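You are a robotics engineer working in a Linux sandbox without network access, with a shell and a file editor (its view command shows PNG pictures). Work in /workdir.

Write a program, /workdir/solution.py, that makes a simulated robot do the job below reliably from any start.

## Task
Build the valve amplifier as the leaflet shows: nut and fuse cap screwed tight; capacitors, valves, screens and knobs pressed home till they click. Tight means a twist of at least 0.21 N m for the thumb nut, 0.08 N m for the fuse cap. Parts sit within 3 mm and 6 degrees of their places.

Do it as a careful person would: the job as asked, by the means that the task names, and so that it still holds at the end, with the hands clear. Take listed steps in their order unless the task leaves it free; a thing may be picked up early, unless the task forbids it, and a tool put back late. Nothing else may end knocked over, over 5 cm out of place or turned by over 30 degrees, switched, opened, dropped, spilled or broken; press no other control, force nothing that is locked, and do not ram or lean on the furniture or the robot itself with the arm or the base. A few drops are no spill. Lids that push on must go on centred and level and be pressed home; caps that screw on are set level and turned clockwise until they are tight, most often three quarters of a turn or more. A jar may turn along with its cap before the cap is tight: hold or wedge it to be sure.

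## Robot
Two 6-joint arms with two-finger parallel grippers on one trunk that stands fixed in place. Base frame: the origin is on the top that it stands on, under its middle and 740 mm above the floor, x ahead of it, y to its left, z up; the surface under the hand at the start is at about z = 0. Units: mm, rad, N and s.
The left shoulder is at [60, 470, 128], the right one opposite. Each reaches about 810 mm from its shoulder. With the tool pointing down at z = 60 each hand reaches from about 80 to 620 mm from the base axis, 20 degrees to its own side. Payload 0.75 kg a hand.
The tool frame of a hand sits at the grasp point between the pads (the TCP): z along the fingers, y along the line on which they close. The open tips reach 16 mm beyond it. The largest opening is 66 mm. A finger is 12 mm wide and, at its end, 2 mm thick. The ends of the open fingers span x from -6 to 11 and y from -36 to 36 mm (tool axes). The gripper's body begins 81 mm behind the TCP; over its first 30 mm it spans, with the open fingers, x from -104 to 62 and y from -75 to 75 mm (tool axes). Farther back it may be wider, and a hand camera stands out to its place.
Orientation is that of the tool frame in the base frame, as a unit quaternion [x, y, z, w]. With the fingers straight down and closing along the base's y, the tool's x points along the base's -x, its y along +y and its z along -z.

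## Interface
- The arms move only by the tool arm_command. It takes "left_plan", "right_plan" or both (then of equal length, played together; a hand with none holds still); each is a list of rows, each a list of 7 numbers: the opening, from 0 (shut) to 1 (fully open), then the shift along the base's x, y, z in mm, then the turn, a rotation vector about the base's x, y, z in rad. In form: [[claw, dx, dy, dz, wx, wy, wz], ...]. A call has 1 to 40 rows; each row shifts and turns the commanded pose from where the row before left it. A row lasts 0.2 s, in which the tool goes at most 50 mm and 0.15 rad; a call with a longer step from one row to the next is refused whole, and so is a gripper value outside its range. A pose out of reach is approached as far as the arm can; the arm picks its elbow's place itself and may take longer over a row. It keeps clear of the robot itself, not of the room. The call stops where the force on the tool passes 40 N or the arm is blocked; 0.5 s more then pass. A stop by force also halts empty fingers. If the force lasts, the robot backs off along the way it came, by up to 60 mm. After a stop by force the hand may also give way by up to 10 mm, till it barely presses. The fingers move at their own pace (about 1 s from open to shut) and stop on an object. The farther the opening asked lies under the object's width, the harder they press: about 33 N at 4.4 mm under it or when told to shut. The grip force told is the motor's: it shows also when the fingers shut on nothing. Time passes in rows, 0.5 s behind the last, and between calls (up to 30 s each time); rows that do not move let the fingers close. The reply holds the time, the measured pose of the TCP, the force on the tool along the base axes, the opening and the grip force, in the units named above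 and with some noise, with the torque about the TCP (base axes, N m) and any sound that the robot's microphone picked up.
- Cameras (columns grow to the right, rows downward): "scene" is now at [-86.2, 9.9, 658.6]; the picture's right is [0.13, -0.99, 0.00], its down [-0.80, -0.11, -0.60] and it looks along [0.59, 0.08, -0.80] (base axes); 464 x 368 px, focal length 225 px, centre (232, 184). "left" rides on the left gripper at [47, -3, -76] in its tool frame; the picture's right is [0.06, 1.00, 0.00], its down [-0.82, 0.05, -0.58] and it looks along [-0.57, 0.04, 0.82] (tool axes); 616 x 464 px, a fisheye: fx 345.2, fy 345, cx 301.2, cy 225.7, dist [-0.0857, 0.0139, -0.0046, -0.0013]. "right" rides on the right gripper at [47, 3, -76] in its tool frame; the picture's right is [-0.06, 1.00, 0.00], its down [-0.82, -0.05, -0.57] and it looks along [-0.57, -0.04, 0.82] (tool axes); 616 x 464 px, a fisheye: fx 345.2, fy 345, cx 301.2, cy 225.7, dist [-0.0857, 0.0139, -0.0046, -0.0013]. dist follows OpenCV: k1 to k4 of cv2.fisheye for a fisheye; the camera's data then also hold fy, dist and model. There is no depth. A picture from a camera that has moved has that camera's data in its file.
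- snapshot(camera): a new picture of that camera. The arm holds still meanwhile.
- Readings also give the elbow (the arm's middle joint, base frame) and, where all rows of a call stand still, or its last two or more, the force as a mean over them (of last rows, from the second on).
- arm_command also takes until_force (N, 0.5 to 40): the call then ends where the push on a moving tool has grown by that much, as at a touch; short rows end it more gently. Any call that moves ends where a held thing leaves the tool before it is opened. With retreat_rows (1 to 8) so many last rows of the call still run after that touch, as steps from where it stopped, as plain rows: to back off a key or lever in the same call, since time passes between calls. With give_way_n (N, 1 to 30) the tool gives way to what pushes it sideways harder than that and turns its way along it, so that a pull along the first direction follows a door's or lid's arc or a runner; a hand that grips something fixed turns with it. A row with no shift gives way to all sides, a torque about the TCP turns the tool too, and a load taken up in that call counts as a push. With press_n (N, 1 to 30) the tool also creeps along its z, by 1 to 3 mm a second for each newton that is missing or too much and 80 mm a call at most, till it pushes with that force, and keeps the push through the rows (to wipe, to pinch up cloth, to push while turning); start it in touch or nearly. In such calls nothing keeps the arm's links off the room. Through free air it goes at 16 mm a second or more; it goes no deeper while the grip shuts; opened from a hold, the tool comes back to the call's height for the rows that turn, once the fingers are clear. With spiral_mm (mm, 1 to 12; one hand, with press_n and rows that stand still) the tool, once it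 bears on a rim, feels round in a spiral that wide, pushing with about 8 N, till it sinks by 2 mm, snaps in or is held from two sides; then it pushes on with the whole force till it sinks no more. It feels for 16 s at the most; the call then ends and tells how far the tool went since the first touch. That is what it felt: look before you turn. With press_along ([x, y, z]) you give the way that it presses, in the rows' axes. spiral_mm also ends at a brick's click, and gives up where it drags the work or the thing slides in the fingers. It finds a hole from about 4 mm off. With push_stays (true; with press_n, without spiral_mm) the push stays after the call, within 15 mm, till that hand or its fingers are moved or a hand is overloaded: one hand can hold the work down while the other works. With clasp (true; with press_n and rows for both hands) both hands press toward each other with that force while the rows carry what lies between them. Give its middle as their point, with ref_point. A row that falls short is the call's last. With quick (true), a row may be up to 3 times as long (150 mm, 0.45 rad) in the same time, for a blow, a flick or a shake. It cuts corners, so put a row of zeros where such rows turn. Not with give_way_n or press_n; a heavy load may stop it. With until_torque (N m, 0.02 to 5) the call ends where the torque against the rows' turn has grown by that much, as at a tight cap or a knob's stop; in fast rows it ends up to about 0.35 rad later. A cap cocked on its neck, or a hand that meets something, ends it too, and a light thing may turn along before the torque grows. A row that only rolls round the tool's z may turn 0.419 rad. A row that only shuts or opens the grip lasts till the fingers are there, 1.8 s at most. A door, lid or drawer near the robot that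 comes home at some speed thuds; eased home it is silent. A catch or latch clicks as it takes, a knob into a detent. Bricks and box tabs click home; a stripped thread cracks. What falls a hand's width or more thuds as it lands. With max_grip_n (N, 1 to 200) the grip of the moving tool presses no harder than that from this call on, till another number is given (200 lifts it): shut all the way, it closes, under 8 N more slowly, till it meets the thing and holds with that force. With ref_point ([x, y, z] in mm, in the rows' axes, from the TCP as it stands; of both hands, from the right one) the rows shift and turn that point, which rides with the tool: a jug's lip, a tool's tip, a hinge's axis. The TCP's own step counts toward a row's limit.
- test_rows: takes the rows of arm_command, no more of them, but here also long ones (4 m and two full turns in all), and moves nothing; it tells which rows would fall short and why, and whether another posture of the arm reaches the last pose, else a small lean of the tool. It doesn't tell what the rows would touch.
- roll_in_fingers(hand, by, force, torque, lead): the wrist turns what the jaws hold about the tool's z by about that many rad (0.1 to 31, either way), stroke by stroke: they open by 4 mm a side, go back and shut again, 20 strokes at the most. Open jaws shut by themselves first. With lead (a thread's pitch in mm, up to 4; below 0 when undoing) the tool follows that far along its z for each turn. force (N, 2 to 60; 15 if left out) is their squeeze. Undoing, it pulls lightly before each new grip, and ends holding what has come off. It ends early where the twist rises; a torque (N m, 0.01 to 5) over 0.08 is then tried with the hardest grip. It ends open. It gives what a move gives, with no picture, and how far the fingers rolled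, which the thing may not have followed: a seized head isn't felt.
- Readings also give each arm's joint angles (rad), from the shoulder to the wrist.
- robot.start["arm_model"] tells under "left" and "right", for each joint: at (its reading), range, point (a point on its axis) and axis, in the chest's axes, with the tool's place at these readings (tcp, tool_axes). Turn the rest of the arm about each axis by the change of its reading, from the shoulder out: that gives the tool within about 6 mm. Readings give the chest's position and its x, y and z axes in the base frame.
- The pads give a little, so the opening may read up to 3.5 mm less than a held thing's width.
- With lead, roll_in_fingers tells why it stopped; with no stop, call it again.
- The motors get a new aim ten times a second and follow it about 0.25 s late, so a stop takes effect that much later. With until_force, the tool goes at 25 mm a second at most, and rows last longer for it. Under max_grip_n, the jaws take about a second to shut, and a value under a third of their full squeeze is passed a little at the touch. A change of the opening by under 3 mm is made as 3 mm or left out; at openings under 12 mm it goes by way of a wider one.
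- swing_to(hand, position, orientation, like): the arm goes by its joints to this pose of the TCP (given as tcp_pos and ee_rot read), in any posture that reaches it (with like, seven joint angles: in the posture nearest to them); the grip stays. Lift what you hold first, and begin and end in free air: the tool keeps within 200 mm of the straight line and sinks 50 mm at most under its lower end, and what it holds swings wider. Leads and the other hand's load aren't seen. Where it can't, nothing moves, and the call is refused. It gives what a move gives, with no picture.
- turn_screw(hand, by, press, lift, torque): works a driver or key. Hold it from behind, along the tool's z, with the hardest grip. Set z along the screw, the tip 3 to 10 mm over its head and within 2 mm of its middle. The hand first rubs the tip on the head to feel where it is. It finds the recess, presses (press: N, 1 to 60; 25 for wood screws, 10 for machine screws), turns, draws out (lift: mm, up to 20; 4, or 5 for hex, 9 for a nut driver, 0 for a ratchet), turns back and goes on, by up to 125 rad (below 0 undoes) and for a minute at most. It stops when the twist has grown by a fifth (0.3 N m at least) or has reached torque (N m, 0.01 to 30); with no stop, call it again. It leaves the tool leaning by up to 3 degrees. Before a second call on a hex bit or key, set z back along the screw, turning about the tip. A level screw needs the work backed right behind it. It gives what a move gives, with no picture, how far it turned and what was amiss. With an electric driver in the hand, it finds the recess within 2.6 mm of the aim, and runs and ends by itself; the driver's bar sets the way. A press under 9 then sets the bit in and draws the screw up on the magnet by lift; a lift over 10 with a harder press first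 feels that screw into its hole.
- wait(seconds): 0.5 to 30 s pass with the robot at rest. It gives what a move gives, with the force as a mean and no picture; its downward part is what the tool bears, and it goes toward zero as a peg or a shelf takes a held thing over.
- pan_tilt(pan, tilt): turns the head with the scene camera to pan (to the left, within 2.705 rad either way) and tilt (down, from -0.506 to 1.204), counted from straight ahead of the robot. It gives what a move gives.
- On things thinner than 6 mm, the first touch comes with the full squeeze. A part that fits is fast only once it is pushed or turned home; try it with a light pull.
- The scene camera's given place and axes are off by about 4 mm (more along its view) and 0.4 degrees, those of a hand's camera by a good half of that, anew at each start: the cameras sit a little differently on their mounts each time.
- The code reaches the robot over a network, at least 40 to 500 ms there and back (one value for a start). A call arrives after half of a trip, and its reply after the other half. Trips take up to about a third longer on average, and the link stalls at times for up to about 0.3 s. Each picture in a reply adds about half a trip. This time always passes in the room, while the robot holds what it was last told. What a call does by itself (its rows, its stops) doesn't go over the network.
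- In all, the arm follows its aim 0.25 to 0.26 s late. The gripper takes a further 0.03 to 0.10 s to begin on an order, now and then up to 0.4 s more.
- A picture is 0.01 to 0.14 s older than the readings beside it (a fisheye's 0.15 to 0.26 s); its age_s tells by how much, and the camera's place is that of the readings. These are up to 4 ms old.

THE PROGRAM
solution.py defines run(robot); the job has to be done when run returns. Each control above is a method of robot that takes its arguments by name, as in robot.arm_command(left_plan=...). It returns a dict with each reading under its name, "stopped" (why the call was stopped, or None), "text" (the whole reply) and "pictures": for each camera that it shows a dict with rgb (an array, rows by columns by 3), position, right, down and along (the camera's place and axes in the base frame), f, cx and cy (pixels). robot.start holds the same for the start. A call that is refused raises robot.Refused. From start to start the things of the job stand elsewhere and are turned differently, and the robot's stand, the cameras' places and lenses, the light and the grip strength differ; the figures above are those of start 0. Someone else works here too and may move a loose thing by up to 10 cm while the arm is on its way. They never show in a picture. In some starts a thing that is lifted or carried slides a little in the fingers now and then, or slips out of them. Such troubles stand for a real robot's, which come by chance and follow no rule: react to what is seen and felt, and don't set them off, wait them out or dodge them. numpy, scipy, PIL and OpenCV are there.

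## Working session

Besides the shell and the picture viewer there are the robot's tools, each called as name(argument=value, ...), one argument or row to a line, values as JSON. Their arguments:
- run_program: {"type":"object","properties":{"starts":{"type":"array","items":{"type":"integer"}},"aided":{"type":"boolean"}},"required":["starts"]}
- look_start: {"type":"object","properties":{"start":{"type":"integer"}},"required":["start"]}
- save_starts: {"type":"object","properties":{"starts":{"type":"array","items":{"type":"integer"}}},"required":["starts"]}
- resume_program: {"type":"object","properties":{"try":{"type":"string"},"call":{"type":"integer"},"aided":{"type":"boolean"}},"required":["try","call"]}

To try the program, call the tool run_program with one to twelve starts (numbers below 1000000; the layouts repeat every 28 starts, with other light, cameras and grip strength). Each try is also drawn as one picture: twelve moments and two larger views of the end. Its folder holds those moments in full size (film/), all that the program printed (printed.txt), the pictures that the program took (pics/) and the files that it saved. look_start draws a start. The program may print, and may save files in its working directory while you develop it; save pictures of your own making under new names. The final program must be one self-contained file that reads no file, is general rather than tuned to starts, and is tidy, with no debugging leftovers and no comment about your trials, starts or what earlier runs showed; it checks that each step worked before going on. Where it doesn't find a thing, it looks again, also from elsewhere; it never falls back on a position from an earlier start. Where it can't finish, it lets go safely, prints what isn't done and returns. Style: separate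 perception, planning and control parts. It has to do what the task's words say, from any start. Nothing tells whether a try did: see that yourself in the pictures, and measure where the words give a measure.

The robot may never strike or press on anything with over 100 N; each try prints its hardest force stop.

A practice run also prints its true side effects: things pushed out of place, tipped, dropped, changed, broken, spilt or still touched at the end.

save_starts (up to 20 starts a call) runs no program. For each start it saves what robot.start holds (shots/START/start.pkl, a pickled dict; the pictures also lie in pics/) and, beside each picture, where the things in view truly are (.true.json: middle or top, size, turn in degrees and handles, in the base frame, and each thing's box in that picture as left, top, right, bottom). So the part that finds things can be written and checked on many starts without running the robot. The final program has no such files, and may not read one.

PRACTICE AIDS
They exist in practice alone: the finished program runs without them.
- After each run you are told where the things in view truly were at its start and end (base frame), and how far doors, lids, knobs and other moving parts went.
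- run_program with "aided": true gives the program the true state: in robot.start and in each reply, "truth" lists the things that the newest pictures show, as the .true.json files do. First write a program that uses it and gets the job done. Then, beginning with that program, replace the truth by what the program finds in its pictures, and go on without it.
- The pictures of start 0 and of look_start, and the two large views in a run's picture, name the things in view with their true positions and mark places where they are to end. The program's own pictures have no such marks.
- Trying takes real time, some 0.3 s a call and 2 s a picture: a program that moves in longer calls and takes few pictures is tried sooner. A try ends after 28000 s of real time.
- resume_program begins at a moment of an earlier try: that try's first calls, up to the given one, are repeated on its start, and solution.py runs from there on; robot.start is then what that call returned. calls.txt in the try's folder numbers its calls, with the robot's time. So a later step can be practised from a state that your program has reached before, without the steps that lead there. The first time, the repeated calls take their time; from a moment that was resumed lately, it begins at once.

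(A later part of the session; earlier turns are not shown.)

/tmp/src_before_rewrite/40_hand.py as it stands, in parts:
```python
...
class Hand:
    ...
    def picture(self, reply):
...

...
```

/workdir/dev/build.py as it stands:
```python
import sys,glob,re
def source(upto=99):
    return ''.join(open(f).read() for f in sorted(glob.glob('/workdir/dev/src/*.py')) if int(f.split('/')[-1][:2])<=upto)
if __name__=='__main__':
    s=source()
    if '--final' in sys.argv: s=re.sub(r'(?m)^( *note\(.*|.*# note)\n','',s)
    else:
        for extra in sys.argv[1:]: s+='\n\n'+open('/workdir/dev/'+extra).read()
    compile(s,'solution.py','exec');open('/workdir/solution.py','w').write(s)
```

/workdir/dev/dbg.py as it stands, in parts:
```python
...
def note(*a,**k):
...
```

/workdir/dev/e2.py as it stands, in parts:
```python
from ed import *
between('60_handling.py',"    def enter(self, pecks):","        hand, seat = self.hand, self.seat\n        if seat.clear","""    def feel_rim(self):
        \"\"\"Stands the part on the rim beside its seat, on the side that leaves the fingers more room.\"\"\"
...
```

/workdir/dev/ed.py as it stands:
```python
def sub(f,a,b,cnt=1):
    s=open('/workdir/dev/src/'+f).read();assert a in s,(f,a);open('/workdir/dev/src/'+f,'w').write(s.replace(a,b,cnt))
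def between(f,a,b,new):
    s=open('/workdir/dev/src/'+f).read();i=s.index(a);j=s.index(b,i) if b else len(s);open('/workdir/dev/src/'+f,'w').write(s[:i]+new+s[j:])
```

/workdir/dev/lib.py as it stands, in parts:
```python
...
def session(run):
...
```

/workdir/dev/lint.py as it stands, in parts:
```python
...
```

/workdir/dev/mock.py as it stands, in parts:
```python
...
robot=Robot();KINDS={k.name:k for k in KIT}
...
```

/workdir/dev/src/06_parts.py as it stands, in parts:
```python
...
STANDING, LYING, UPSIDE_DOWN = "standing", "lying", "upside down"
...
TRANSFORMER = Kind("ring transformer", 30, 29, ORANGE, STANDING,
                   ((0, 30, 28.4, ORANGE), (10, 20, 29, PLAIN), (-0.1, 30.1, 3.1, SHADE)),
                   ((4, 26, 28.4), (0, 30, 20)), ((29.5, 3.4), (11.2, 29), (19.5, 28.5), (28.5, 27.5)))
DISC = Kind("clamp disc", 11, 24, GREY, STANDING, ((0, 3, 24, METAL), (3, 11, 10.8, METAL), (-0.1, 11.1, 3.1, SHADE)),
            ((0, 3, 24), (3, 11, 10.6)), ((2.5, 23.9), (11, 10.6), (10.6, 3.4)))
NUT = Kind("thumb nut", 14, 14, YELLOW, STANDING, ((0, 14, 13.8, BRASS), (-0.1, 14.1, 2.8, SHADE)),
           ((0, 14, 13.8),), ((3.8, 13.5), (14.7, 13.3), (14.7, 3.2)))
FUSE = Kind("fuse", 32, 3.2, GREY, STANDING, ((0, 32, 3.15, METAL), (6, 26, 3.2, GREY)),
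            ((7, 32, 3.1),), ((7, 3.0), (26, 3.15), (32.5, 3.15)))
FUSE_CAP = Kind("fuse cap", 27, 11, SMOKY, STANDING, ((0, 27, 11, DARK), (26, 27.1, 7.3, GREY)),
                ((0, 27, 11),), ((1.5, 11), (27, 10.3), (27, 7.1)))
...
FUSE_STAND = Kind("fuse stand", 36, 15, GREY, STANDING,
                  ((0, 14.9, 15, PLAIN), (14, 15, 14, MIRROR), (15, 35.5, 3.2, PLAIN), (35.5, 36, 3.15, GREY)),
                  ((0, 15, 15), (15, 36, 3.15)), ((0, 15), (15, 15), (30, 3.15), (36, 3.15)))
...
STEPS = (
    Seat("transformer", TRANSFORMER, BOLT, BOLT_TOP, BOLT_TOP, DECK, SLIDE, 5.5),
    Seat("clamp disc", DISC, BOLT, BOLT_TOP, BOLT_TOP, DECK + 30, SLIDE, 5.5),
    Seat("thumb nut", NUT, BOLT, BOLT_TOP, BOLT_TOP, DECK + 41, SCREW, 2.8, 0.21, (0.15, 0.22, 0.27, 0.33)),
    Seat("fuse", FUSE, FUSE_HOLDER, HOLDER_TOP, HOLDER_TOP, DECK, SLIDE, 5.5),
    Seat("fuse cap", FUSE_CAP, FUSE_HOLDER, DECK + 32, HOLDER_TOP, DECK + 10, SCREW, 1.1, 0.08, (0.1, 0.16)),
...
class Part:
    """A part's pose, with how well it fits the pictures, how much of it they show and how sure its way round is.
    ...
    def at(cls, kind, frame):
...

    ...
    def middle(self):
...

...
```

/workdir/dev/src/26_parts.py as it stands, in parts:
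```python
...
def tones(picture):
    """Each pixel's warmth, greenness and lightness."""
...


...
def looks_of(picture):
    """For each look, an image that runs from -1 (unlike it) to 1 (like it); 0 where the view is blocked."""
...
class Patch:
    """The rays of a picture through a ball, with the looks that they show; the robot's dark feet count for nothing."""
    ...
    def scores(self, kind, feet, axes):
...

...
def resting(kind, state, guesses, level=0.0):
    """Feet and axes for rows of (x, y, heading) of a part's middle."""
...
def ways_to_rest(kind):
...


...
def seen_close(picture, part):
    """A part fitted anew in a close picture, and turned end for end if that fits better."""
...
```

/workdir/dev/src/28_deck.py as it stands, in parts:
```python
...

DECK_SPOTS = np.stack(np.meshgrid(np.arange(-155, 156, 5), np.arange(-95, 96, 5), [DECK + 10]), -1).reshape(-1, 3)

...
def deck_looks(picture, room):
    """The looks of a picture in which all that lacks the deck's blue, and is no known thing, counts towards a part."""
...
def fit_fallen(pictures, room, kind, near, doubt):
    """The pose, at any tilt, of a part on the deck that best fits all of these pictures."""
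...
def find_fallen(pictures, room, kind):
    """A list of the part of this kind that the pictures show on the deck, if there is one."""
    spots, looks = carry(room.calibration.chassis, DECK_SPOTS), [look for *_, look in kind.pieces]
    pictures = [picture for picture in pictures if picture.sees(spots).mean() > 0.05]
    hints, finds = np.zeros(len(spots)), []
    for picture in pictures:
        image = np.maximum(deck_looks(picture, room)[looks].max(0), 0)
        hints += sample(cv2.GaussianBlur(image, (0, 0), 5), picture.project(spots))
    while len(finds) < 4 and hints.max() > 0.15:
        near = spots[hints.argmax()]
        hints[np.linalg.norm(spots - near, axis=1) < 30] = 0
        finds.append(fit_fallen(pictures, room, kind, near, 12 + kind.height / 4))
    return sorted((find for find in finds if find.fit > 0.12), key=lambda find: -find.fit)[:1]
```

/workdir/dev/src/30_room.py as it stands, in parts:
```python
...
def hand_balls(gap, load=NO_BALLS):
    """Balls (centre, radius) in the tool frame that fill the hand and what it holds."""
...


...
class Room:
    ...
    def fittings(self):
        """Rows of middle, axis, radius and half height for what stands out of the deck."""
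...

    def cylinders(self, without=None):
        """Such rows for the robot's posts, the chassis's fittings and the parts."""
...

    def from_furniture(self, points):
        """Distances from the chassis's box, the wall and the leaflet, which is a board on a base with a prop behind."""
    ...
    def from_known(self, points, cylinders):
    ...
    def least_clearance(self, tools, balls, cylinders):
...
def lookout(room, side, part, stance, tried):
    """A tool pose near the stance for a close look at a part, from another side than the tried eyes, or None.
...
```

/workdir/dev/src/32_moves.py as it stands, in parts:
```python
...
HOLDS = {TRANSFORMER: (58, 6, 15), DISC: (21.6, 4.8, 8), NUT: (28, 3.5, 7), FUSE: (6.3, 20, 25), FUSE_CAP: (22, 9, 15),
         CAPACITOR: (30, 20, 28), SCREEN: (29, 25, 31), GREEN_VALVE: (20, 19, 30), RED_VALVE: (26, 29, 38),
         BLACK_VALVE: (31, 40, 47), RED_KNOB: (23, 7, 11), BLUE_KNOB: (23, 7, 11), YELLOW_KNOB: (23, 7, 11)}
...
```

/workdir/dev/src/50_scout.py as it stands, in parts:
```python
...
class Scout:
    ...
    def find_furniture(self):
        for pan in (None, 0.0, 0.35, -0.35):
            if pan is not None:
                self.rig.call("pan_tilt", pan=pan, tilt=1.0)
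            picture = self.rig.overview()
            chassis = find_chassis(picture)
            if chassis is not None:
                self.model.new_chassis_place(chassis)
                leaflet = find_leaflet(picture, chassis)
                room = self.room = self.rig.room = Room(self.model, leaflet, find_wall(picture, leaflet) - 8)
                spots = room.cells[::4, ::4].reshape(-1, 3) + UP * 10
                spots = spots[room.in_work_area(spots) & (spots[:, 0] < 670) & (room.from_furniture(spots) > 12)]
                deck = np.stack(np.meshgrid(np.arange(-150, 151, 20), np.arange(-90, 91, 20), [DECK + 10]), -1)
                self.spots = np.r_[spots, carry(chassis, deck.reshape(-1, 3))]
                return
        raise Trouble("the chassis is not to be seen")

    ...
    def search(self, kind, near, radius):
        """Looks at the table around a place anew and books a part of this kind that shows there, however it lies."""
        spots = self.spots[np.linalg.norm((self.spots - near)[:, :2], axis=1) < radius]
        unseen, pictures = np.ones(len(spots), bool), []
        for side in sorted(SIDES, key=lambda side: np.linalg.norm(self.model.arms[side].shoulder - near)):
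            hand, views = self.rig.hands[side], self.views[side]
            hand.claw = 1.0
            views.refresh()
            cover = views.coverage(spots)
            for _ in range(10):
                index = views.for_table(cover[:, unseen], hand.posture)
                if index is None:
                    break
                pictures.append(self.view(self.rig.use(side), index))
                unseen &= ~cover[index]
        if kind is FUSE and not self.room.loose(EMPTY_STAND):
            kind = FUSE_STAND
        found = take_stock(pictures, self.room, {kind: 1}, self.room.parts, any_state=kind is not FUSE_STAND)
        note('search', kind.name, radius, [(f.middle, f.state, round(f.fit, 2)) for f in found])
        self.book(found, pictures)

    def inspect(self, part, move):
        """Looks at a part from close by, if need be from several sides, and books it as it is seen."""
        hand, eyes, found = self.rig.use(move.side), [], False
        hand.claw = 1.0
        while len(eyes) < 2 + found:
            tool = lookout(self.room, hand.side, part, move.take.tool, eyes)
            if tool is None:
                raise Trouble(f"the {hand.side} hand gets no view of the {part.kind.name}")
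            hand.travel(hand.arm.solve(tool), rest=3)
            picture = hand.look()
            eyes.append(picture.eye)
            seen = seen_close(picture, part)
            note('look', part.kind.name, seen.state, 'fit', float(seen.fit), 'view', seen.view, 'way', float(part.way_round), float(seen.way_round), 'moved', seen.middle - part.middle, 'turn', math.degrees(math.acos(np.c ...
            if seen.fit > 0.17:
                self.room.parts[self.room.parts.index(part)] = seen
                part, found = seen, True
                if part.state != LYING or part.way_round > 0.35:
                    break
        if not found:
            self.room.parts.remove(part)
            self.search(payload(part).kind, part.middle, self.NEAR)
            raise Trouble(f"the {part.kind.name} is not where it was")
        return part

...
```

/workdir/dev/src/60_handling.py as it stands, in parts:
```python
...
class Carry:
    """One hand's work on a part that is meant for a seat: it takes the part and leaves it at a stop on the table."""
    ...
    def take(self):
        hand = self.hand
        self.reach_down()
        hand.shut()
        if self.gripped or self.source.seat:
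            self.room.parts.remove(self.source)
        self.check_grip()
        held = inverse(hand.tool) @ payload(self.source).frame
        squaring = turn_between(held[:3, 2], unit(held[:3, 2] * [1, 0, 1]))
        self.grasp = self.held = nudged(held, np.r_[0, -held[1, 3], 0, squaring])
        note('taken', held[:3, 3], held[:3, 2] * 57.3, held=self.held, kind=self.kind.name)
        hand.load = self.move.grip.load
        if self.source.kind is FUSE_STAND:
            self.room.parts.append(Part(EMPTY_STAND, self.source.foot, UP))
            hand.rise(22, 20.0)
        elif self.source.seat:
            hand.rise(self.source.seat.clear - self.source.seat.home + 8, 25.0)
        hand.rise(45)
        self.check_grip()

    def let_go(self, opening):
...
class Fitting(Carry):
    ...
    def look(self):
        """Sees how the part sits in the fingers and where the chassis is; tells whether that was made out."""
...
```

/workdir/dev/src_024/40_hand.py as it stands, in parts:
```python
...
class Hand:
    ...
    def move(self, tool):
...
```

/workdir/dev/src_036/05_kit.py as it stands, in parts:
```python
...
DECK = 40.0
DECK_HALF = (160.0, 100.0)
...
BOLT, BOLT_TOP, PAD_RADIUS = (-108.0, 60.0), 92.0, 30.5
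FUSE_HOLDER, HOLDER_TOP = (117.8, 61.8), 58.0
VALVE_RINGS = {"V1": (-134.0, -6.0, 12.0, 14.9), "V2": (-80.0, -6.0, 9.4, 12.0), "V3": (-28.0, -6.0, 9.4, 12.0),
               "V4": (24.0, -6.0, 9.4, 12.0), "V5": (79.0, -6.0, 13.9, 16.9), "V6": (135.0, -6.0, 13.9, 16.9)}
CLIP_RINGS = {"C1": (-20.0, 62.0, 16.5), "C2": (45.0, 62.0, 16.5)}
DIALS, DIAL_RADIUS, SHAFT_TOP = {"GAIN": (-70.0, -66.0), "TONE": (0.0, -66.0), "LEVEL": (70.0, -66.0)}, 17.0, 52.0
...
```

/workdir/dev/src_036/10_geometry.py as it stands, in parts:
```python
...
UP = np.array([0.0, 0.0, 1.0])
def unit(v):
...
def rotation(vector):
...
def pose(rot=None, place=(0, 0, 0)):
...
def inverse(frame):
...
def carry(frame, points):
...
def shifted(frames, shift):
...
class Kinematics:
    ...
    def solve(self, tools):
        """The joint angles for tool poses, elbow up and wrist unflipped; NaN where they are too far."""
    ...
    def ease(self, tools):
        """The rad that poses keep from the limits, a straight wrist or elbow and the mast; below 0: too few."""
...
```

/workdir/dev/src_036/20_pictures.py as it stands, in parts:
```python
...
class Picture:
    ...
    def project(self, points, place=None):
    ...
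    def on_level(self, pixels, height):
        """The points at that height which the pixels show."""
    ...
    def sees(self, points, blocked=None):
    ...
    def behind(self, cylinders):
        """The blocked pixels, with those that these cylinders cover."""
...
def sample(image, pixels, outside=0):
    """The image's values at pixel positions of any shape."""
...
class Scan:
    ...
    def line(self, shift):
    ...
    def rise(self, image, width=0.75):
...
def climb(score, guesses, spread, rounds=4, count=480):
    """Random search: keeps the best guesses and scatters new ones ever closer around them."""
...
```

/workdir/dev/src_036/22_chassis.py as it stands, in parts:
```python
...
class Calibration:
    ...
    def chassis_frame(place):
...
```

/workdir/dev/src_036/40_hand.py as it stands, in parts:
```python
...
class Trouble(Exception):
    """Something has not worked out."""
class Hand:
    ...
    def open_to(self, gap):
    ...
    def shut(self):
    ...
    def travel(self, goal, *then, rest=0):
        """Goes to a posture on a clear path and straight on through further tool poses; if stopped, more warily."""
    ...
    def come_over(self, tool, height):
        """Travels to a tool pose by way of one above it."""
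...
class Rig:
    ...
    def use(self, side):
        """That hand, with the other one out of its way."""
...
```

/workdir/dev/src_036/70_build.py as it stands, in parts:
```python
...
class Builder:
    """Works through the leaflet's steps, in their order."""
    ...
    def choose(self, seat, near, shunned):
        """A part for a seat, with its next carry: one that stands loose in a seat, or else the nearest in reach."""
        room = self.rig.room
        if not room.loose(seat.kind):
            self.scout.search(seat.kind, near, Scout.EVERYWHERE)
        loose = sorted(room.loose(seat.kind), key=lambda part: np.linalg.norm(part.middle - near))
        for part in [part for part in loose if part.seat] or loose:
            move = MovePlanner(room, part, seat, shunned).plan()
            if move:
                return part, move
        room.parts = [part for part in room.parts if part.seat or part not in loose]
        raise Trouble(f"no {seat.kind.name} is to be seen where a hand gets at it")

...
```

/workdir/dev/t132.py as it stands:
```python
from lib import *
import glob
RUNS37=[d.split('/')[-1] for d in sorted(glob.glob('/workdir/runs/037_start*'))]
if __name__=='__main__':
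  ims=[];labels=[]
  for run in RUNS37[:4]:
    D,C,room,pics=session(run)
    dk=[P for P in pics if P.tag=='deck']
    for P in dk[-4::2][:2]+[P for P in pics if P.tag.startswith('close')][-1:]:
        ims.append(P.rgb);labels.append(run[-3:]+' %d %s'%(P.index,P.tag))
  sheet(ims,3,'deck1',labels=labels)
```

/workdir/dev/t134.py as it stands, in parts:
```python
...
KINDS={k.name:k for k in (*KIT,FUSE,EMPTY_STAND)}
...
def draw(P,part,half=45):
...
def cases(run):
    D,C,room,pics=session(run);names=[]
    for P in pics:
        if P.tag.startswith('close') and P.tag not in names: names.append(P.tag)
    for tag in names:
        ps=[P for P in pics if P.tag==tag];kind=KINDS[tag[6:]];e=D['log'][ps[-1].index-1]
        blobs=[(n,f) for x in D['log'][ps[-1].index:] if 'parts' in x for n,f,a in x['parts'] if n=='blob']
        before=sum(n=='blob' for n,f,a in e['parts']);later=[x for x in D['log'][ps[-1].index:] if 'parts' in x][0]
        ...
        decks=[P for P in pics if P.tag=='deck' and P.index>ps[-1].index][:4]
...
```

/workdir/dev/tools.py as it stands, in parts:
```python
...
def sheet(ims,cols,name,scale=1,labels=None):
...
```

```bash
cd /workdir/dev; cat > e_tmp.py <<'EOF'
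from ed import *
sub('50_scout.py','''        note('search', kind.name''','''        if not found and kind is not FUSE_STAND:
            found = find_fallen(pictures, self.room, kind)
        note('search', kind.name''')
sub('50_scout.py','''        """Looks at the table around a place anew and books a part of this kind that shows there, however it lies."""''','''        """Looks around a place anew and books a part of this kind that shows on the table or the deck there."""''')
between('50_scout.py','        hand, eyes, found = self.rig.use','        if not found:\n            self.room.parts.remove','''        hand, pictures, found = self.rig.use(move.side), [], False
        hand.claw = 1.0
        while len(pictures) < 2 + found:
            tool = lookout(self.room, hand.side, part, move.take.tool, [picture.eye for picture in pictures])
            if tool is None:
                raise Trouble(f"the {hand.side} hand gets no view of the {part.kind.name}")
            hand.travel(hand.arm.solve(tool), rest=3)
            pictures.append(hand.look())
            seen = (fit_fallen(pictures, self.room, part.kind, part.middle, 12) if part.astray
                    else seen_close(pictures[-1], part))
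            note('look', part.kind.name, seen.state, 'fit', float(seen.fit), 'view', seen.view, 'way', float(part.way_round), float(seen.way_round), 'moved', seen.middle - part.middle, 'turn', math.degrees(math.acos(np.clip(seen.axis @ part.axis, -1, 1))))
            if seen.fit > 0.17:
                self.room.parts[self.room.parts.index(part)] = seen
                part, found = seen, True
                if len(pictures) > 1 if part.astray else part.state != LYING or part.way_round > 0.35:
                    break
''')
sub('50_scout.py','''                deck = np.stack(np.meshgrid(np.arange(-150, 151, 20), np.arange(-90, 91, 20), [DECK + 10]), -1)
                self.spots = np.r_[spots, carry(chassis, deck.reshape(-1, 3))]
''','''                self.spots = np.r_[spots, carry(chassis, DECK_SPOTS[1::4, 1::4].reshape(-1, 3))]
''')
sub('28_deck.py','[DECK + 10]), -1).reshape(-1, 3)','[DECK + 10]), -1)')
sub('28_deck.py','''    spots, looks = carry(room.calibration.chassis, DECK_SPOTS), [look for *_, look in kind.pieces]
''','''    spots, looks = carry(room.calibration.chassis, DECK_SPOTS.reshape(-1, 3)), [look for *_, look in kind.pieces]
''')
sub('70_build.py','for part in [part for part in loose if part.seat] or loose:','for part in [part for part in loose if part.seat or part.astray] or loose:')
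sub('70_build.py','"""A part for a seat, with its next carry: one that stands loose in a seat, or else the nearest in reach."""','"""A part for a seat, with its next carry: one that is loose on the chassis, or else the nearest in reach."""')
sub('60_handling.py','''self.source.seat.home + 8, 25.0)
''','''self.source.seat.home + 8, 25.0)
        elif self.source.astray:
            hand.rise(18, 25.0)
''')
EOF
python3 e_tmp.py; cat > t138.py <<'EOF'
from t134 import *
# false alarms on a deck that holds nothing but what is seated
k=int(sys.argv[1]);import random;random.seed(k)
for run in [d.split('/')[-1] for d in sorted(glob.glob('/workdir/runs/026_start*'))][k::2]:
    D,C,room,pics=session(run)
    spots=carry(C.chassis,DECK_SPOTS.reshape(-1,3));out=[]
    groups=[([P for P in pics[:22] if P.sees(spots).mean()>.3][:3],random.sample([DISC,NUT,FUSE,FUSE_CAP,TRANSFORMER],2))]
    late=[P for P in pics if P.tag.startswith('look') and P.sees(spots).mean()>.12]
    for P in random.sample(late,min(4,len(late))): groups.append(([P],[KINDS[D['log'][P.index-1]['state']['kind']] if 'kind' in D['log'][P.index-1]['state'] else DISC]))
    for ps,kinds in groups:
        e=D['log'][ps[-1].index-1];room.parts=[Part(KINDS[n],f,a) for n,f,a in e['parts']];room.filled=[s for s in STEPS if s.name in e['filled']]
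        for kind in kinds:
            deck_looks.cache_clear();f=find_fallen(ps,room,kind)
            out.append('%s/%d:%s'%(kind.name[-9:],len(ps),['%.2f %s'%(p.fit,carry(inverse(C.chassis),p.middle).round()[:2]) for p in f]))
    print(run[-3:],*out,flush=True)
EOF
(for k in 0 1; do OMP_NUM_THREADS=1 timeout 500 python3 t138.py $k > o$k.txt 2>&1 & done; wait); cat o0.txt o1.txt | tr -d "'"
```

```text
392 fuse cap/3:[] ansformer/3:[] thumb nut/1:[] een valve/1:[0.40 [-96.  47.]] red valve/1:[0.15 [-86.  62.]] red valve/1:[0.27 [44. 15.]]
397 fuse cap/3:[0.15 [145. 123.]] fuse/3:[0.40 [ -3. -89.]] red valve/1:[0.37 [48. 17.]] een valve/1:[] ack valve/1:[] capacitor/1:[]
401 ansformer/3:[] thumb nut/3:[] een valve/1:[] thumb nut/1:[] thumb nut/1:[] ack valve/1:[]
403 fuse/3:[0.58 [ -0. -88.]] thumb nut/3:[] een valve/1:[0.38 [-115.   45.]] fuse/1:[0.42 [-74.  85.]] thumb nut/1:[] een valve/1:[]
407 fuse cap/3:[] lamp disc/3:[] ve screen/1:[0.18 [-99.  13.]] ve screen/1:[] ve screen/1:[0.13 [64. 24.]] fuse cap/1:[0.67 [69. 35.]]
418 ansformer/3:[] fuse cap/3:[] een valve/1:[0.20 [-70.  -7.]] ve screen/1:[0.20 [-67.  72.]] capacitor/1:[] lamp disc/1:[]
396 thumb nut/3:[] lamp disc/3:[] een valve/1:[0.34 [-98.  46.]] fuse cap/1:[] ack valve/1:[] ack valve/1:[0.37 [-22.   1.]]
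398 fuse cap/3:[] ansformer/3:[] capacitor/1:[] fuse/1:[0.29 [-94.  35.]] ve screen/1:[] lamp disc/1:[]
402 fuse cap/3:[] ansformer/3:[] ansformer/1:[] ve screen/1:[] een valve/1:[0.15 [122.  57.]] ve screen/1:[]
404 thumb nut/3:[] lamp disc/3:[] een valve/1:[0.30 [121.  62.]] ansformer/1:[] ve screen/1:[] red valve/1:[]
414 ansformer/3:[] lamp disc/3:[] een valve/1:[] ack valve/1:[] capacitor/1:[] ve screen/1:[]
419 lamp disc/3:[] thumb nut/3:[] ack valve/1:[] ack valve/1:[] red knob/1:[0.14 [-125.   73.]] een valve/1:[0.18 [-109.   36.]]
```

```bash
cd /workdir/dev; cat > t139.py <<'EOF'
from t134 import *
import random
k=int(sys.argv[1]);random.seed(k);ims=[];labels=[];keep=[]
for run in [d.split('/')[-1] for d in sorted(glob.glob('/workdir/runs/026_start*'))][k::2]:
    D,C,room,pics=session(run)
    spots=carry(C.chassis,DECK_SPOTS.reshape(-1,3));out=[]
    groups=[([P for P in pics[:22] if P.sees(spots).mean()>.3][:3],random.sample([DISC,NUT,FUSE,FUSE_CAP,TRANSFORMER],2))]
    late=[P for P in pics if P.tag.startswith('look') and P.sees(spots).mean()>.12]
    for P in random.sample(late,min(4,len(late))): groups.append(([P],[KINDS[D['log'][P.index-1]['state']['kind']] if 'kind' in D['log'][P.index-1]['state'] else DISC]))
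    if int(run[-3:]) not in (392,397,403,407,396,404): continue
    for ps,kinds in groups:
        e=D['log'][ps[-1].index-1];room.parts=[Part(KINDS[n],f,a) for n,f,a in e['parts']];room.filled=[s for s in STEPS if s.name in e['filled']]
        for kind in kinds:
            deck_looks.cache_clear();f=find_fallen(ps,room,kind)
            for p in f:
                if p.fit<.25: continue
                P=[P for P in ps if P.sees(p.middle[None])[0]][0];ims.append(draw(P,p));L=deck_looks(P,room);P.rgb=np.uint8(np.clip(128+250*L[PLAIN],0,255))[...,None].repeat(3,2);ims.append(draw(P,p));labels+=['%s %.2f'%(kind.name[-9:],p.fit),'']
sheet(ims,6,'deck5_%d'%k,labels=labels)
EOF
(for k in 0 1; do OMP_NUM_THREADS=1 timeout 500 python3 t139.py $k > o$k.txt 2>&1 & done; wait); cat o0.txt o1.txt; python3 -c "
import cv2,numpy as np
cv2.imwrite('/workdir/v/deck5.png',np.vstack([cv2.imread('/workdir/v/deck5_%d.png'%k) for k in (0,1)]))"
```

```text
(no output)
```

View /workdir/v/deck5.png

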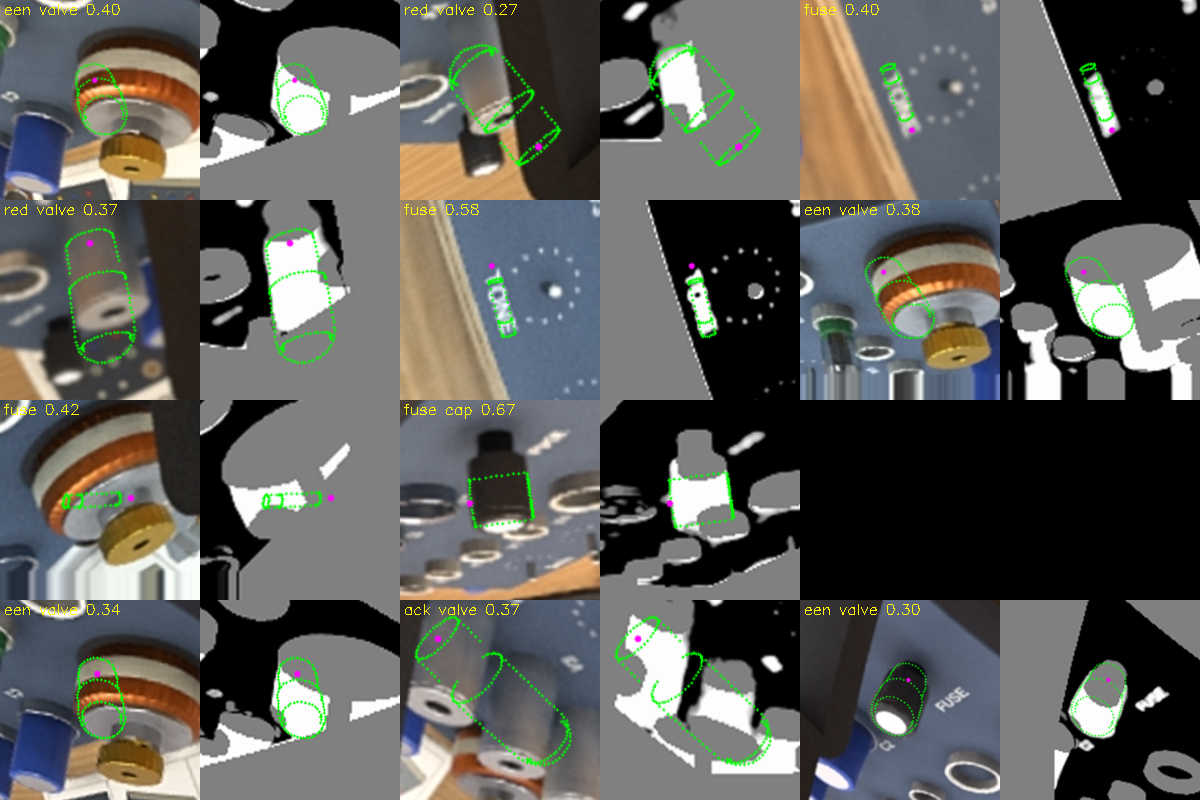

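```bash
cd /workdir/dev; cat > t140.py <<'EOF'
from t134 import *
D,C,room,pics=session('026_start403')
g=np.stack(np.meshgrid(np.arange(-160,160,.25),np.arange(100,-100,-.25),[DECK]),-1)[:,:,0];W=carry(C.chassis,g)
st=[]
for P in pics[:22]:
    ok=P.sees(W)&(np.linalg.norm(W-P.eye,axis=-1)<380)
    if ok.mean()>.1: st.append(np.where(ok[...,None],sample(P.smooth,P.project(W)),np.nan).astype(np.float32))
im=np.uint8(np.clip(np.nan_to_num(np.nanmedian(st,0)),0,255))
for x in range(-160,160,20): cv2.line(im,((x+160)*4,0),((x+160)*4,12),(255,255,0));cv2.putText(im,str(x),((x+160)*4,25),0,.4,(255,255,0))
for y in range(-100,100,10): cv2.line(im,(0,(100-y)*4),(12,(100-y)*4),(255,255,0));cv2.putText(im,str(y),(14,(100-y)*4),0,.4,(255,255,0))
sheet([im],1,'deck6')
EOF
OMP_NUM_THREADS=1 python3 t140.py 2>&1 | tail -3
```

```text
(no output)
```

View /workdir/v/deck6.png

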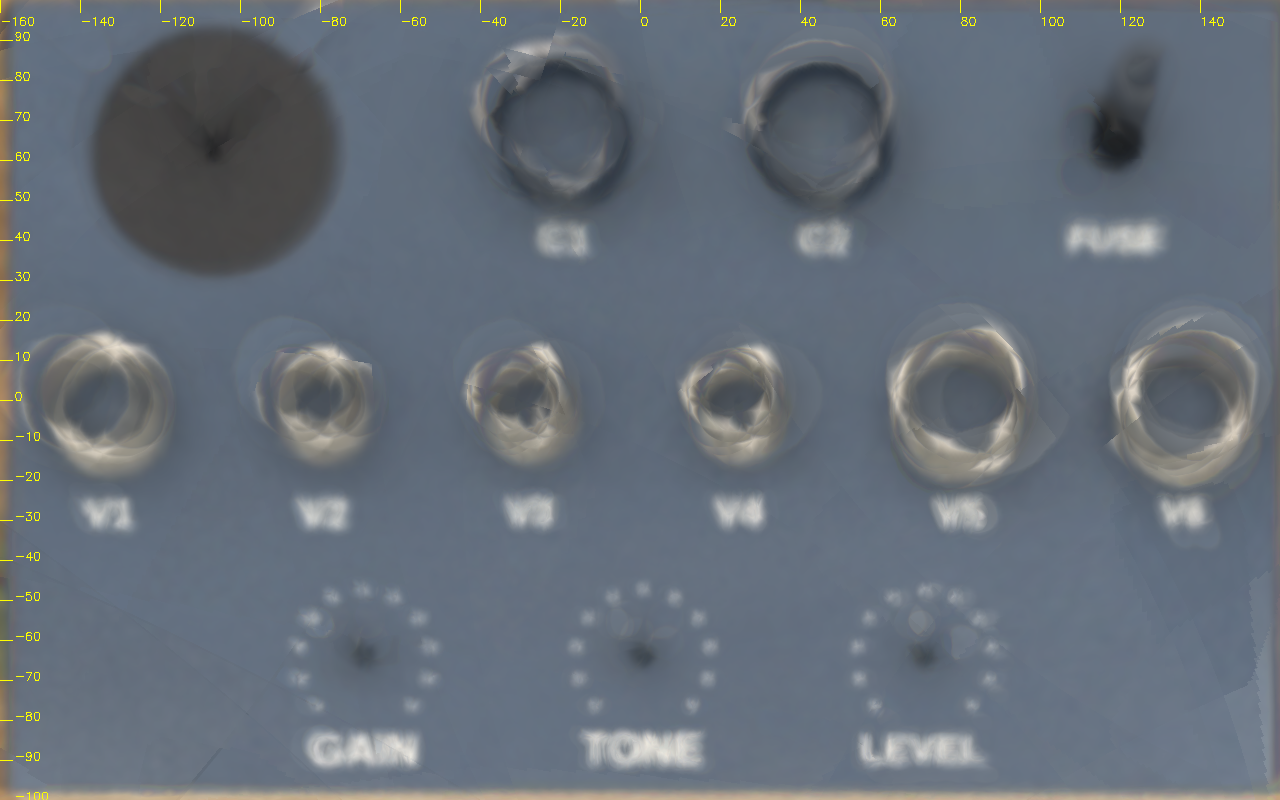

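```bash
cd /workdir/dev; cat > src/28_deck.py <<'EOF'


# =====================================================================================================
# Perception: a part that has fallen onto the chassis
# =====================================================================================================

DECK_SPOTS = np.stack(np.meshgrid(np.arange(-155, 156, 5), np.arange(-95, 96, 5), [DECK + 10]), -1)


def prints_on_deck(chassis):
    """Rows of middle, axis, radius and half height that cover the transformer's pad and the labels."""
    named = {**VALVE_RINGS, **CLIP_RINGS, **DIALS, "FUSE": FUSE_HOLDER}
    return [(*carry(chassis, [*BOLT, DECK]), *UP, PAD_RADIUS, 0)] + [
        (*carry(chassis, [x, y - 24, DECK]), *chassis[:3, 0], 3.5, 3.6 * len(name)) for name, (x, y, *_) in named.items()]


@lru_cache(maxsize=1)
def deck_looks(picture, room):
    """The looks of a picture in which all that lacks the deck's blue, and is no known thing, counts towards a part."""
    chassis, known = room.calibration.chassis, [part for part in room.parts if not part.astray] + room.seated
    pixels = np.moveaxis(np.indices(picture.blocked.shape)[::-1], 0, -1)
    deck = (np.abs(carry(inverse(chassis), picture.on_level(pixels, DECK))[..., :2]) + 3 < DECK_HALF).all(-1)
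    unknown = picture.behind([row for part in known for row in part.cylinders()]) == 0
    bare = picture.behind(room.fittings() + prints_on_deck(chassis)) == 0
    looks, values, usual = looks_of(picture), tones(picture), deck & bare & unknown
    warm, green, light = np.moveaxis(values - (np.median(values[usual], 0) if usual.any() else 0), -1, 0)
    odd = np.max([(np.abs(warm) - 0.13) * 14, (np.abs(green) - 0.06) * 20, light * 4 - 2, -light * 4 - 3.2], 0)
    odd = np.clip(odd, -1, 1) * (picture.blocked == 0)
    vivid = np.isin(np.arange(len(looks)), (BLUE, GREEN, RED, ORANGE, YELLOW))[:, None, None]
    on_deck = np.where(odd < 0, odd, odd * unknown * np.where(bare, (1 + looks) / 2, vivid * np.maximum(looks, 0)))
    on_deck[MIRROR:] = np.maximum(on_deck[MIRROR:], 0)
    return np.where(deck, on_deck, np.minimum(looks, 0.3 * unknown)).astype(np.float32)


def fallen(kind, guesses):
    """Feet and axes for rows of a part's middle (x, y), its height over the deck and its axis."""
    axes = unit(guesses[:, 3:])
    heights = DECK + guesses[:, 2] + kind.radius * np.hypot(*axes[:, :2].T) + kind.height / 2 * np.abs(axes[:, 2])
    return np.c_[guesses[:, :2], heights] - axes * kind.height / 2, axes


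def fit_fallen(pictures, room, kind, near, doubt):
    """The pose, at any tilt, of a part on the deck that best fits all of these pictures."""
    radius, random = math.hypot(kind.radius, kind.height / 2) + doubt, np.random.default_rng(0)
    patches = [Patch(p, near, radius, 1000, deck_looks(p, room)) for p in pictures if p.sees(near[None])[0]]
    size = 1000 * max(2 * kind.height / kind.radius / math.pi, 1) * (kind.radius / radius) ** 2 * (len(patches) + 0.2)

    def score(guesses):
        feet, axes = fallen(kind, guesses)
        slant = np.minimum(np.abs(axes[:, 2]), np.hypot(*axes[:, :2].T))
        return sum(p.scores(kind, feet, axes) for p in patches) / size - 0.008 * np.abs(guesses[:, 2]) - 0.03 * slant

    fits = []
    for state in ways_to_rest(kind):
        guesses = np.c_[near[:2] + random.normal(size=(400, 2)) * doubt / 2, random.uniform(0, 2 * math.pi, 400)]
        guesses = np.c_[guesses[:, :2], np.zeros(400), resting(kind, state, guesses)[1]]
        for spread in (1.0, 0.4):
            best, value = climb(score, guesses, spread * np.array([5, 5, 3, 0.2, 0.2, 0.2]), 3, 200)
            guesses = best[None]
        fits.append(Part(kind, *(rows[0] for rows in fallen(kind, guesses)), value, 1.0, 1.0))
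    return max(fits, key=lambda part: part.fit)


def find_fallen(pictures, room, kind):
    """A list of the part of this kind that the pictures show on the deck, if there is one."""
    spots, looks = carry(room.calibration.chassis, DECK_SPOTS.reshape(-1, 3)), [look for *_, look in kind.pieces]
    pictures = [picture for picture in pictures if picture.sees(spots).mean() > 0.05]
    hints, finds, size = np.zeros(len(spots)), [], min(kind.radius, kind.height / 2)
    for picture in pictures:
        image = np.maximum(deck_looks(picture, room)[looks].max(0), 0)
        hints += sample(cv2.GaussianBlur(image, (0, 0), 2 + size / 3), picture.project(spots))
    for _ in range(3):
        if hints.max() > 0.15:
            near = spots[hints.argmax()]
            hints[np.linalg.norm(spots - near, axis=1) < 30] = 0
            find = fit_fallen(pictures, room, kind, near, 12 + kind.height / 4)
            if find.fit > 0.17 and room.from_known(find.core, room.cylinders()).min() > size - 6:
                finds.append(find)
    return sorted(finds, key=lambda find: -find.fit)[:1]
EOF
sed -i 's/groups.append((\[P\]/groups.append(([P]/' t138.py; python3 - <<'EOF'
s=open('/workdir/dev/t138.py').read()
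s=s.replace("        for kind in kinds:\n","        C.chassis_now=e['chassis']\n        for kind in kinds:\n")
open('/workdir/dev/t138.py','w').write(s)
EOF
grep -n "def chassis" -A4 src/22_chassis.py | tail -8; grep -n "def new_chassis_place" -A8 src/22_chassis.py
```

```text
156-        return self.chassis_frame(self.chassis_places[-1])
157-
158-    @staticmethod
159:    def chassis_frame(place):
160-        return pose(rotation(UP * place[2]), [place[0], place[1], 0])
161-
162-    def new_chassis_place(self, frame):
163-        place = np.array([frame[0, 3], frame[1, 3], math.atan2(frame[1, 0], frame[0, 0])])
162:    def new_chassis_place(self, frame):
163-        place = np.array([frame[0, 3], frame[1, 3], math.atan2(frame[1, 0], frame[0, 0])])
164-        self.chassis_guesses.append(place)
165-        self.chassis_places.append(place.copy())
166-
167-    def error_terms(self, side, q):
168-        """How each fitted number turns the joints at this posture: zero offsets, sag, scale."""
169-        torques = self.arms[side].weight_torques(*self.arms[side].chain(q))
170-        return np.c_[np.eye(6), np.diag(torques)[:, 1:5], np.diag(q - self.USUAL)]
```

```bash
cd /workdir/dev; python3 - <<'EOF'
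s=open('/workdir/dev/t138.py').read()
s=s.replace("        C.chassis_now=e['chassis']\n","")
s=s.replace("    spots=carry(","""    for P in pics:
        e=D['log'][P.index-1]
        P.place=C.chassis@inverse(e['chassis'])@e['place'] if e['state'].get('step') else C.chassis@inverse(C.chassis_frame(C.chassis_places[0]))@P.place
    spots=carry(""")
s=s.replace("min(4,len(late))","min(6,len(late))")
open('/workdir/dev/t138.py','w').write(s)
EOF
(for k in 0 1; do OMP_NUM_THREADS=1 timeout 500 python3 t138.py $k > o$k.txt 2>&1 & done; wait); cat o0.txt o1.txt | tr -d "'"
```

```text
392 fuse cap/3:[] ansformer/3:[] thumb nut/1:[] een valve/1:[] red valve/1:[] red valve/1:[] ve screen/1:[] ve screen/1:[]
397 fuse/3:[0.25 [73. 97.]] fuse cap/3:[] een valve/1:[] ack valve/1:[] fuse cap/1:[] red valve/1:[] thumb nut/1:[0.26 [63. 95.]] capacitor/1:[]
401 thumb nut/3:[] lamp disc/3:[] een valve/1:[] fuse cap/1:[0.22 [-177.   40.]] ack valve/1:[] lamp disc/1:[] ve screen/1:[] ve screen/1:[]
403 fuse/3:[0.24 [ 10. 108.]] fuse cap/3:[] red valve/1:[] fuse/1:[] een valve/1:[] ve screen/1:[] een valve/1:[] capacitor/1:[]
407 ansformer/3:[] fuse cap/3:[] red valve/1:[] ack valve/1:[] een valve/1:[] lamp disc/1:[] ansformer/1:[] thumb nut/1:[]
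418 fuse cap/3:[] lamp disc/3:[] ve screen/1:[] een valve/1:[] capacitor/1:[] capacitor/1:[] ack valve/1:[] thumb nut/1:[]
396 thumb nut/3:[] lamp disc/3:[] een valve/1:[] fuse cap/1:[] ack valve/1:[] ack valve/1:[] een valve/1:[] ve screen/1:[]
398 fuse cap/3:[] thumb nut/3:[] fuse/1:[0.24 [-176.  101.]] ve screen/1:[] lamp disc/1:[] een valve/1:[] een valve/1:[] red valve/1:[]
402 fuse cap/3:[] fuse/3:[0.24 [167. -77.]] een valve/1:[] capacitor/1:[] ve screen/1:[] ansformer/1:[] ve screen/1:[] ve screen/1:[]
404 ansformer/3:[] lamp disc/3:[] ve screen/1:[] een valve/1:[] fuse cap/1:[] capacitor/1:[] ansformer/1:[] capacitor/1:[]
414 thumb nut/3:[] fuse cap/3:[] ve screen/1:[] ve screen/1:[] capacitor/1:[] een valve/1:[] ack valve/1:[] ack valve/1:[]
419 fuse cap/3:[] fuse/3:[] lamp disc/1:[] ack valve/1:[] capacitor/1:[] capacitor/1:[] ve screen/1:[] red valve/1:[]
```

```bash
cd /workdir/dev; cat > e_tmp.py <<'EOF'
from ed import *
sub('28_deck.py','np.minimum(looks, 0.3 * unknown))','np.minimum(looks, 0.3 * vivid * unknown))')
sub('28_deck.py','''            if find.fit > 0.17 and room.from_known(find.core, room.cylinders()).min() > size - 6:
''','''            borne = room.from_furniture(find.middle * [1, 1, 0] + UP * DECK) < 1
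            if find.fit > 0.17 and borne and room.from_known(find.core, room.cylinders()).min() > size - 6:
''')
sub('28_deck.py','''    return [(*carry(chassis, [*BOLT, DECK]), *UP, PAD_RADIUS, 0)] + [
        (*carry(chassis, [x, y - 24, DECK]), *chassis[:3, 0], 3.5, 3.6 * len(name)) for name, (x, y, *_) in named.items()]
''','''    labels = [(*carry(chassis, [x, y - 24, DECK]), *chassis[:3, 0], 3.5, 3.6 * len(name))
              for name, (x, y, *_) in named.items()]
    return [(*carry(chassis, [*BOLT, DECK]), *UP, PAD_RADIUS, 0), *labels]
''')
EOF
python3 e_tmp.py; cat > dbg_fall.py <<'EOF'
# ---- practice only: a few steps, with parts let fall on the deck
RND=random.SystemRandom()
NAMES=['transformer','clamp disc']+RND.sample(['thumb nut','fuse','C1','V2','V1','V5','GAIN','TONE'],3)
if 'V2' in NAMES: NAMES.append('screen V2')
STEPS=tuple(s for s in STEPS if s.name in NAMES);FALL={n for n in NAMES if RND.random()<.75}
_fill=Builder.fill_one;_take=Carry.take
def fill_one(self,seats):
    try: return _fill(self,seats)
    except Trouble as t:
        note('GIVEN UP',seats[0].name,t);return seats[0]
def take(self):
    _take(self)
    if self.seat.name not in FALL: return
    FALL.remove(self.seat.name);hand,room,move,C=self.hand,self.room,self.move,self.room.calibration;size=math.hypot(self.kind.radius,self.kind.height/2)
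    for k in range(200):
        turn=move.take.tool[:3,:3]
        if k>30: turn=rotation(UP*RND.uniform(-2,2))@turn
        spot=carry(C.chassis,[RND.uniform(-130,130),RND.uniform(-70,55),RND.uniform(58,75)+size+k/8]);T=pose(turn)
        T=shifted(T,spot-Part.at(self.kind,T@self.held).middle)
        if hand.arm.ease(T)>0 and room.least_clearance(T[None],hand_balls(66,hand.load),room.cylinders())[0]>8: break
    hand.come_over(T,20);note('EXERCISE drop',self.kind.name,carry(inverse(C.chassis),spot));hand.open_to(min(move.grip.width+9,66));hand.shut();raise Trouble('exercise: slipped')
Builder.fill_one=fill_one;Carry.take=take
EOF
cat > mock_more.py <<'EOF'
if 'FALL' in globals():
    _ff=find_fallen
    def find_fallen(pictures,room,kind):
        _ff(pictures[:1],room,kind)
        return [Part(kind,carry(room.calibration.chassis,[30,-35,DECK]),UP,.5,1,1)]
    _fit=fit_fallen
    def fit_fallen(pictures,room,kind,near,doubt):
        _fit(pictures,room,kind,near,doubt);robot.width=HOLDS[kind][0];robot.turned=0
        return Part(kind,carry(room.calibration.chassis,[30,-35,DECK]),UP,.5,1,1)
    def take_stock(*a,**k): return []
EOF
python3 build.py dbg_plain.py dbg_fall.py; for i in 1 2; do OMP_NUM_THREADS=1 python3 mock.py 009_start22 | tail -12; done; python3 build.py --final; python3 lint.py;python3 build.py dbg_plain.py dbg_fall.py
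```

```text
The amplifier is built.
t 359.1999999999941
[2 6s] ===== transformer
[4 11s] plan left 0 0.19 8.00 [166.8 302.4  15. ] [0. 0. 1.] -> None
[21 41s] ===== clamp disc
[23 45s] plan left 0 0.14 16.00 [302.9 317.5   5.5] [0. 0. 1.] -> None
[30 59s] EXERCISE drop clamp disc [ 25.1 -18.9  85.1]
[32 61s] TROUBLE exercise: slipped
[41 77s] plan left 10 3.05 16.00 [302.9 317.4   5.5] [0. 0. 1.] -> None
[58 105s] ===== C1
[60 109s] plan left 105 35.45 16.00 [136.1  29.2  15. ] [-0.7 -0.7  0. ] -> (([140., 220.,  15.]), 'lying')
[72 135s] plan left 43 17.43 16.00 [140.  219.9  15. ] [0.7 0.7 0. ] -> (([140., 220.,  23.]), 'standing')
[85 162s] plan left 0 0.10 16.00 [140.5 220.4  23. ] [0. 0. 1.] -> None
[103 192s] ===== V1
[106 199s] plan right -61 45.94 6.00 [ 339.3 -207.1   13. ] [0.8 0.5 0. ] -> (([100., 220.,  31.]), 'standing')
[113 212s] EXERCISE drop red valve [129.6 -22.1  99.5]
[115 214s] TROUBLE exercise: slipped
[124 228s] plan right -90 37.97 16.00 [ 339.1 -207.1   13. ] [0.8 0.5 0. ] -> (([ 100., -140.,   13.]), 'lying')
[138 258s] plan left 50 20.21 16.00 [  99.9 -140.1   13. ] [0.7 0.7 0. ] -> (([140., 220.,  31.]), 'standing')
[151 286s] plan left 0 0.04 16.00 [140.3 220.5  31. ] [0. 0. 1.] -> None
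[174 323s] ===== TONE
[176 326s] plan left 0 0.03 16.00 [513.7 268.5   9.8] [0. 0. 1.] -> None
[195 359s] END cpu 37.16 MB 183
The amplifier is built.
t 343.79999999999467
[2 6s] ===== transformer
[4 11s] plan left 0 0.19 8.00 [166.8 302.4  15. ] [0. 0. 1.] -> None
[11 25s] EXERCISE drop ring transformer [-86.3  13.7  99.9]
[13 28s] TROUBLE exercise: slipped
[22 43s] plan left 10 3.05 8.00 [166.9 302.3  15. ] [0. 0. 1.] -> None
[39 73s] ===== clamp disc
[41 77s] plan left 0 0.14 16.00 [302.9 317.5   5.5] [0. 0. 1.] -> None
[48 90s] EXERCISE drop clamp disc [-89.1   3.4  89.9]
[50 93s] TROUBLE exercise: slipped
[59 107s] plan left 10 3.05 16.00 [302.9 317.4   5.5] [0. 0. 1.] -> None
[76 135s] ===== V5
[78 140s] plan left -48 19.19 16.00 [347.  229.4  15.5] [0.1 1.  0. ] -> (([ 140., -180.,   40.]), 'standing')
[92 174s] plan right 0 0.00 16.00 [ 140.1 -179.9   40. ] [0. 0. 1.] -> None
[116 212s] ===== GAIN
[119 218s] plan left 0 0.03 16.00 [237.4 211.5   9.7] [0. 0. 1.] -> None
[126 232s] EXERCISE drop red knob [  2.5 -19.5  77.7]
[128 234s] TROUBLE exercise: slipped
[137 248s] plan left 10 2.93 16.00 [237.4 211.4   9.7] [0. 0. 1.] -> None
[155 277s] ===== TONE
[157 281s] plan left 0 0.03 16.00 [513.7 268.5   9.8] [0. 0. 1.] -> None
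[164 294s] EXERCISE drop blue knob [-96.4  -9.   81.8]
[166 296s] TROUBLE exercise: slipped
[175 311s] plan left -10 2.94 16.00 [513.5 268.5   9.8] [0. 0. 1.] -> None
[194 344s] END cpu 23.96 MB 183
never called run
unused refit 789 {'place'}
```

```bash
cd /workdir/dev; cat >> mock_more.py <<'EOF'
    _note=note
    def note(*a,**k):
        if a[0]=='EXERCISE drop': robot.width=1
        _note(*a,**k)
EOF
for i in 1; do OMP_NUM_THREADS=1 python3 mock.py 009_start22 | tail -12; done; grep -n "def refit" -A22 src/22_chassis.py
```

```text
The amplifier is built.
t 643.200000000002
[2 6s] ===== transformer
[4 11s] plan left 0 0.19 8.00 [166.8 302.4  15. ] [0. 0. 1.] -> None
[11 25s] EXERCISE drop ring transformer [-123.3  -30.5  101.6]
[13 28s] TROUBLE exercise: slipped
[22 40s] search ring transformer 150 [(([263.1, -30.3,  55. ]), 'standing', 0.5)]
[26 49s] plan left 10 16.94 8.00 [263.1 -30.3  55. ] [0. 0. 1.] -> (([140., 220.,  15.]), 'standing')
[40 75s] plan left 10 3.05 8.00 [140.2 220.   15. ] [0. 0. 1.] -> None
[57 105s] ===== clamp disc
[59 109s] plan left 0 0.14 16.00 [302.9 317.5   5.5] [0. 0. 1.] -> None
[66 123s] EXERCISE drop clamp disc [ -5.9 -42.6  99.6]
[68 125s] TROUBLE exercise: slipped
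[77 138s] search clamp disc 150 [(([262.6, -30.4,  45.5]), 'standing', 0.5)]
[81 147s] plan left 10 16.92 16.00 [262.6 -30.4  45.5] [0. 0. 1.] -> (([140. , 220. ,   5.5]), 'standing')
[95 173s] plan left 10 3.05 16.00 [140.1 220.    5.5] [0. 0. 1.] -> None
[112 202s] ===== thumb nut
[115 208s] plan right 10 21.00 16.00 [ 430.  -315.8    7. ] [0. 0. 1.] -> (([140., -60.,   7.]), 'standing')
[122 220s] EXERCISE drop thumb nut [127.   -8.6  73.9]
[124 223s] TROUBLE exercise: slipped
[133 236s] search thumb nut 150 [(([262. , -30.5,  47. ]), 'standing', 0.5)]
[138 246s] plan left 0 16.86 16.00 [262.  -30.5  47. ] [0. 0. 1.] -> (([140., 220.,   7.]), 'standing')
[152 272s] plan left 0 0.17 16.00 [140.1 219.9   7. ] [0. 0. 1.] -> None
[224 456s] ===== C1
[226 460s] plan left 105 35.50 16.00 [136.1  29.2  15. ] [-0.7 -0.7  0. ] -> (([140., 220.,  15.]), 'lying')
[238 485s] plan left 43 17.46 16.00 [140.  220.1  15. ] [0.7 0.7 0. ] -> (([140., 220.,  23.]), 'standing')
208:    def refit(self):
209-        n = self.PER_ARM
210-        spread = np.r_[self.SPREAD, self.SPREAD, np.tile([8.0, 8.0, 0.03], len(self.chassis_places))]
211-        normal = np.diag(spread ** -2.0)
212-        pull = -normal @ np.r_[self.errors["left"], self.errors["right"],
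213-                               (np.array(self.chassis_places) - self.chassis_guesses).ravel()]
214-        for side, read, terms, seen, weight, epoch in self.sightings:
215-            slopes, first, column = np.zeros((6, len(spread))), n * SIDES.index(side), 2 * n + 3 * epoch
216-            camera, slopes[:, first:first + n] = self.camera_slopes(side, read, terms)
217-            chassis = self.chassis_frame(self.chassis_places[epoch])
218-            slopes[0, column] = slopes[1, column + 1] = -1
219-            slopes[:, column + 2] = -np.r_[np.cross(UP, camera[:3, 3] - chassis[:3, 3]), UP]
220-            slopes = np.kron(np.eye(2), chassis[:3, :3].T) @ slopes
221-            miss = step_between(inverse(chassis) @ camera, seen)
222-            trust = 1.0 if len(self.sightings) < 8 else 1 / (1 + miss @ weight @ miss / 40)
223-            normal += trust * slopes.T @ weight @ slopes
224-            pull += trust * slopes.T @ weight @ miss
225-        self.covariance = np.linalg.inv(normal)
226-        change = self.covariance @ pull
227-        for i, side in enumerate(SIDES):
228-            self.errors[side] += change[n * i:n * i + n]
229-        for i, place in enumerate(self.chassis_places):
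230-            place += change[2 * n + 3 * i:2 * n + 3 * i + 3]
```

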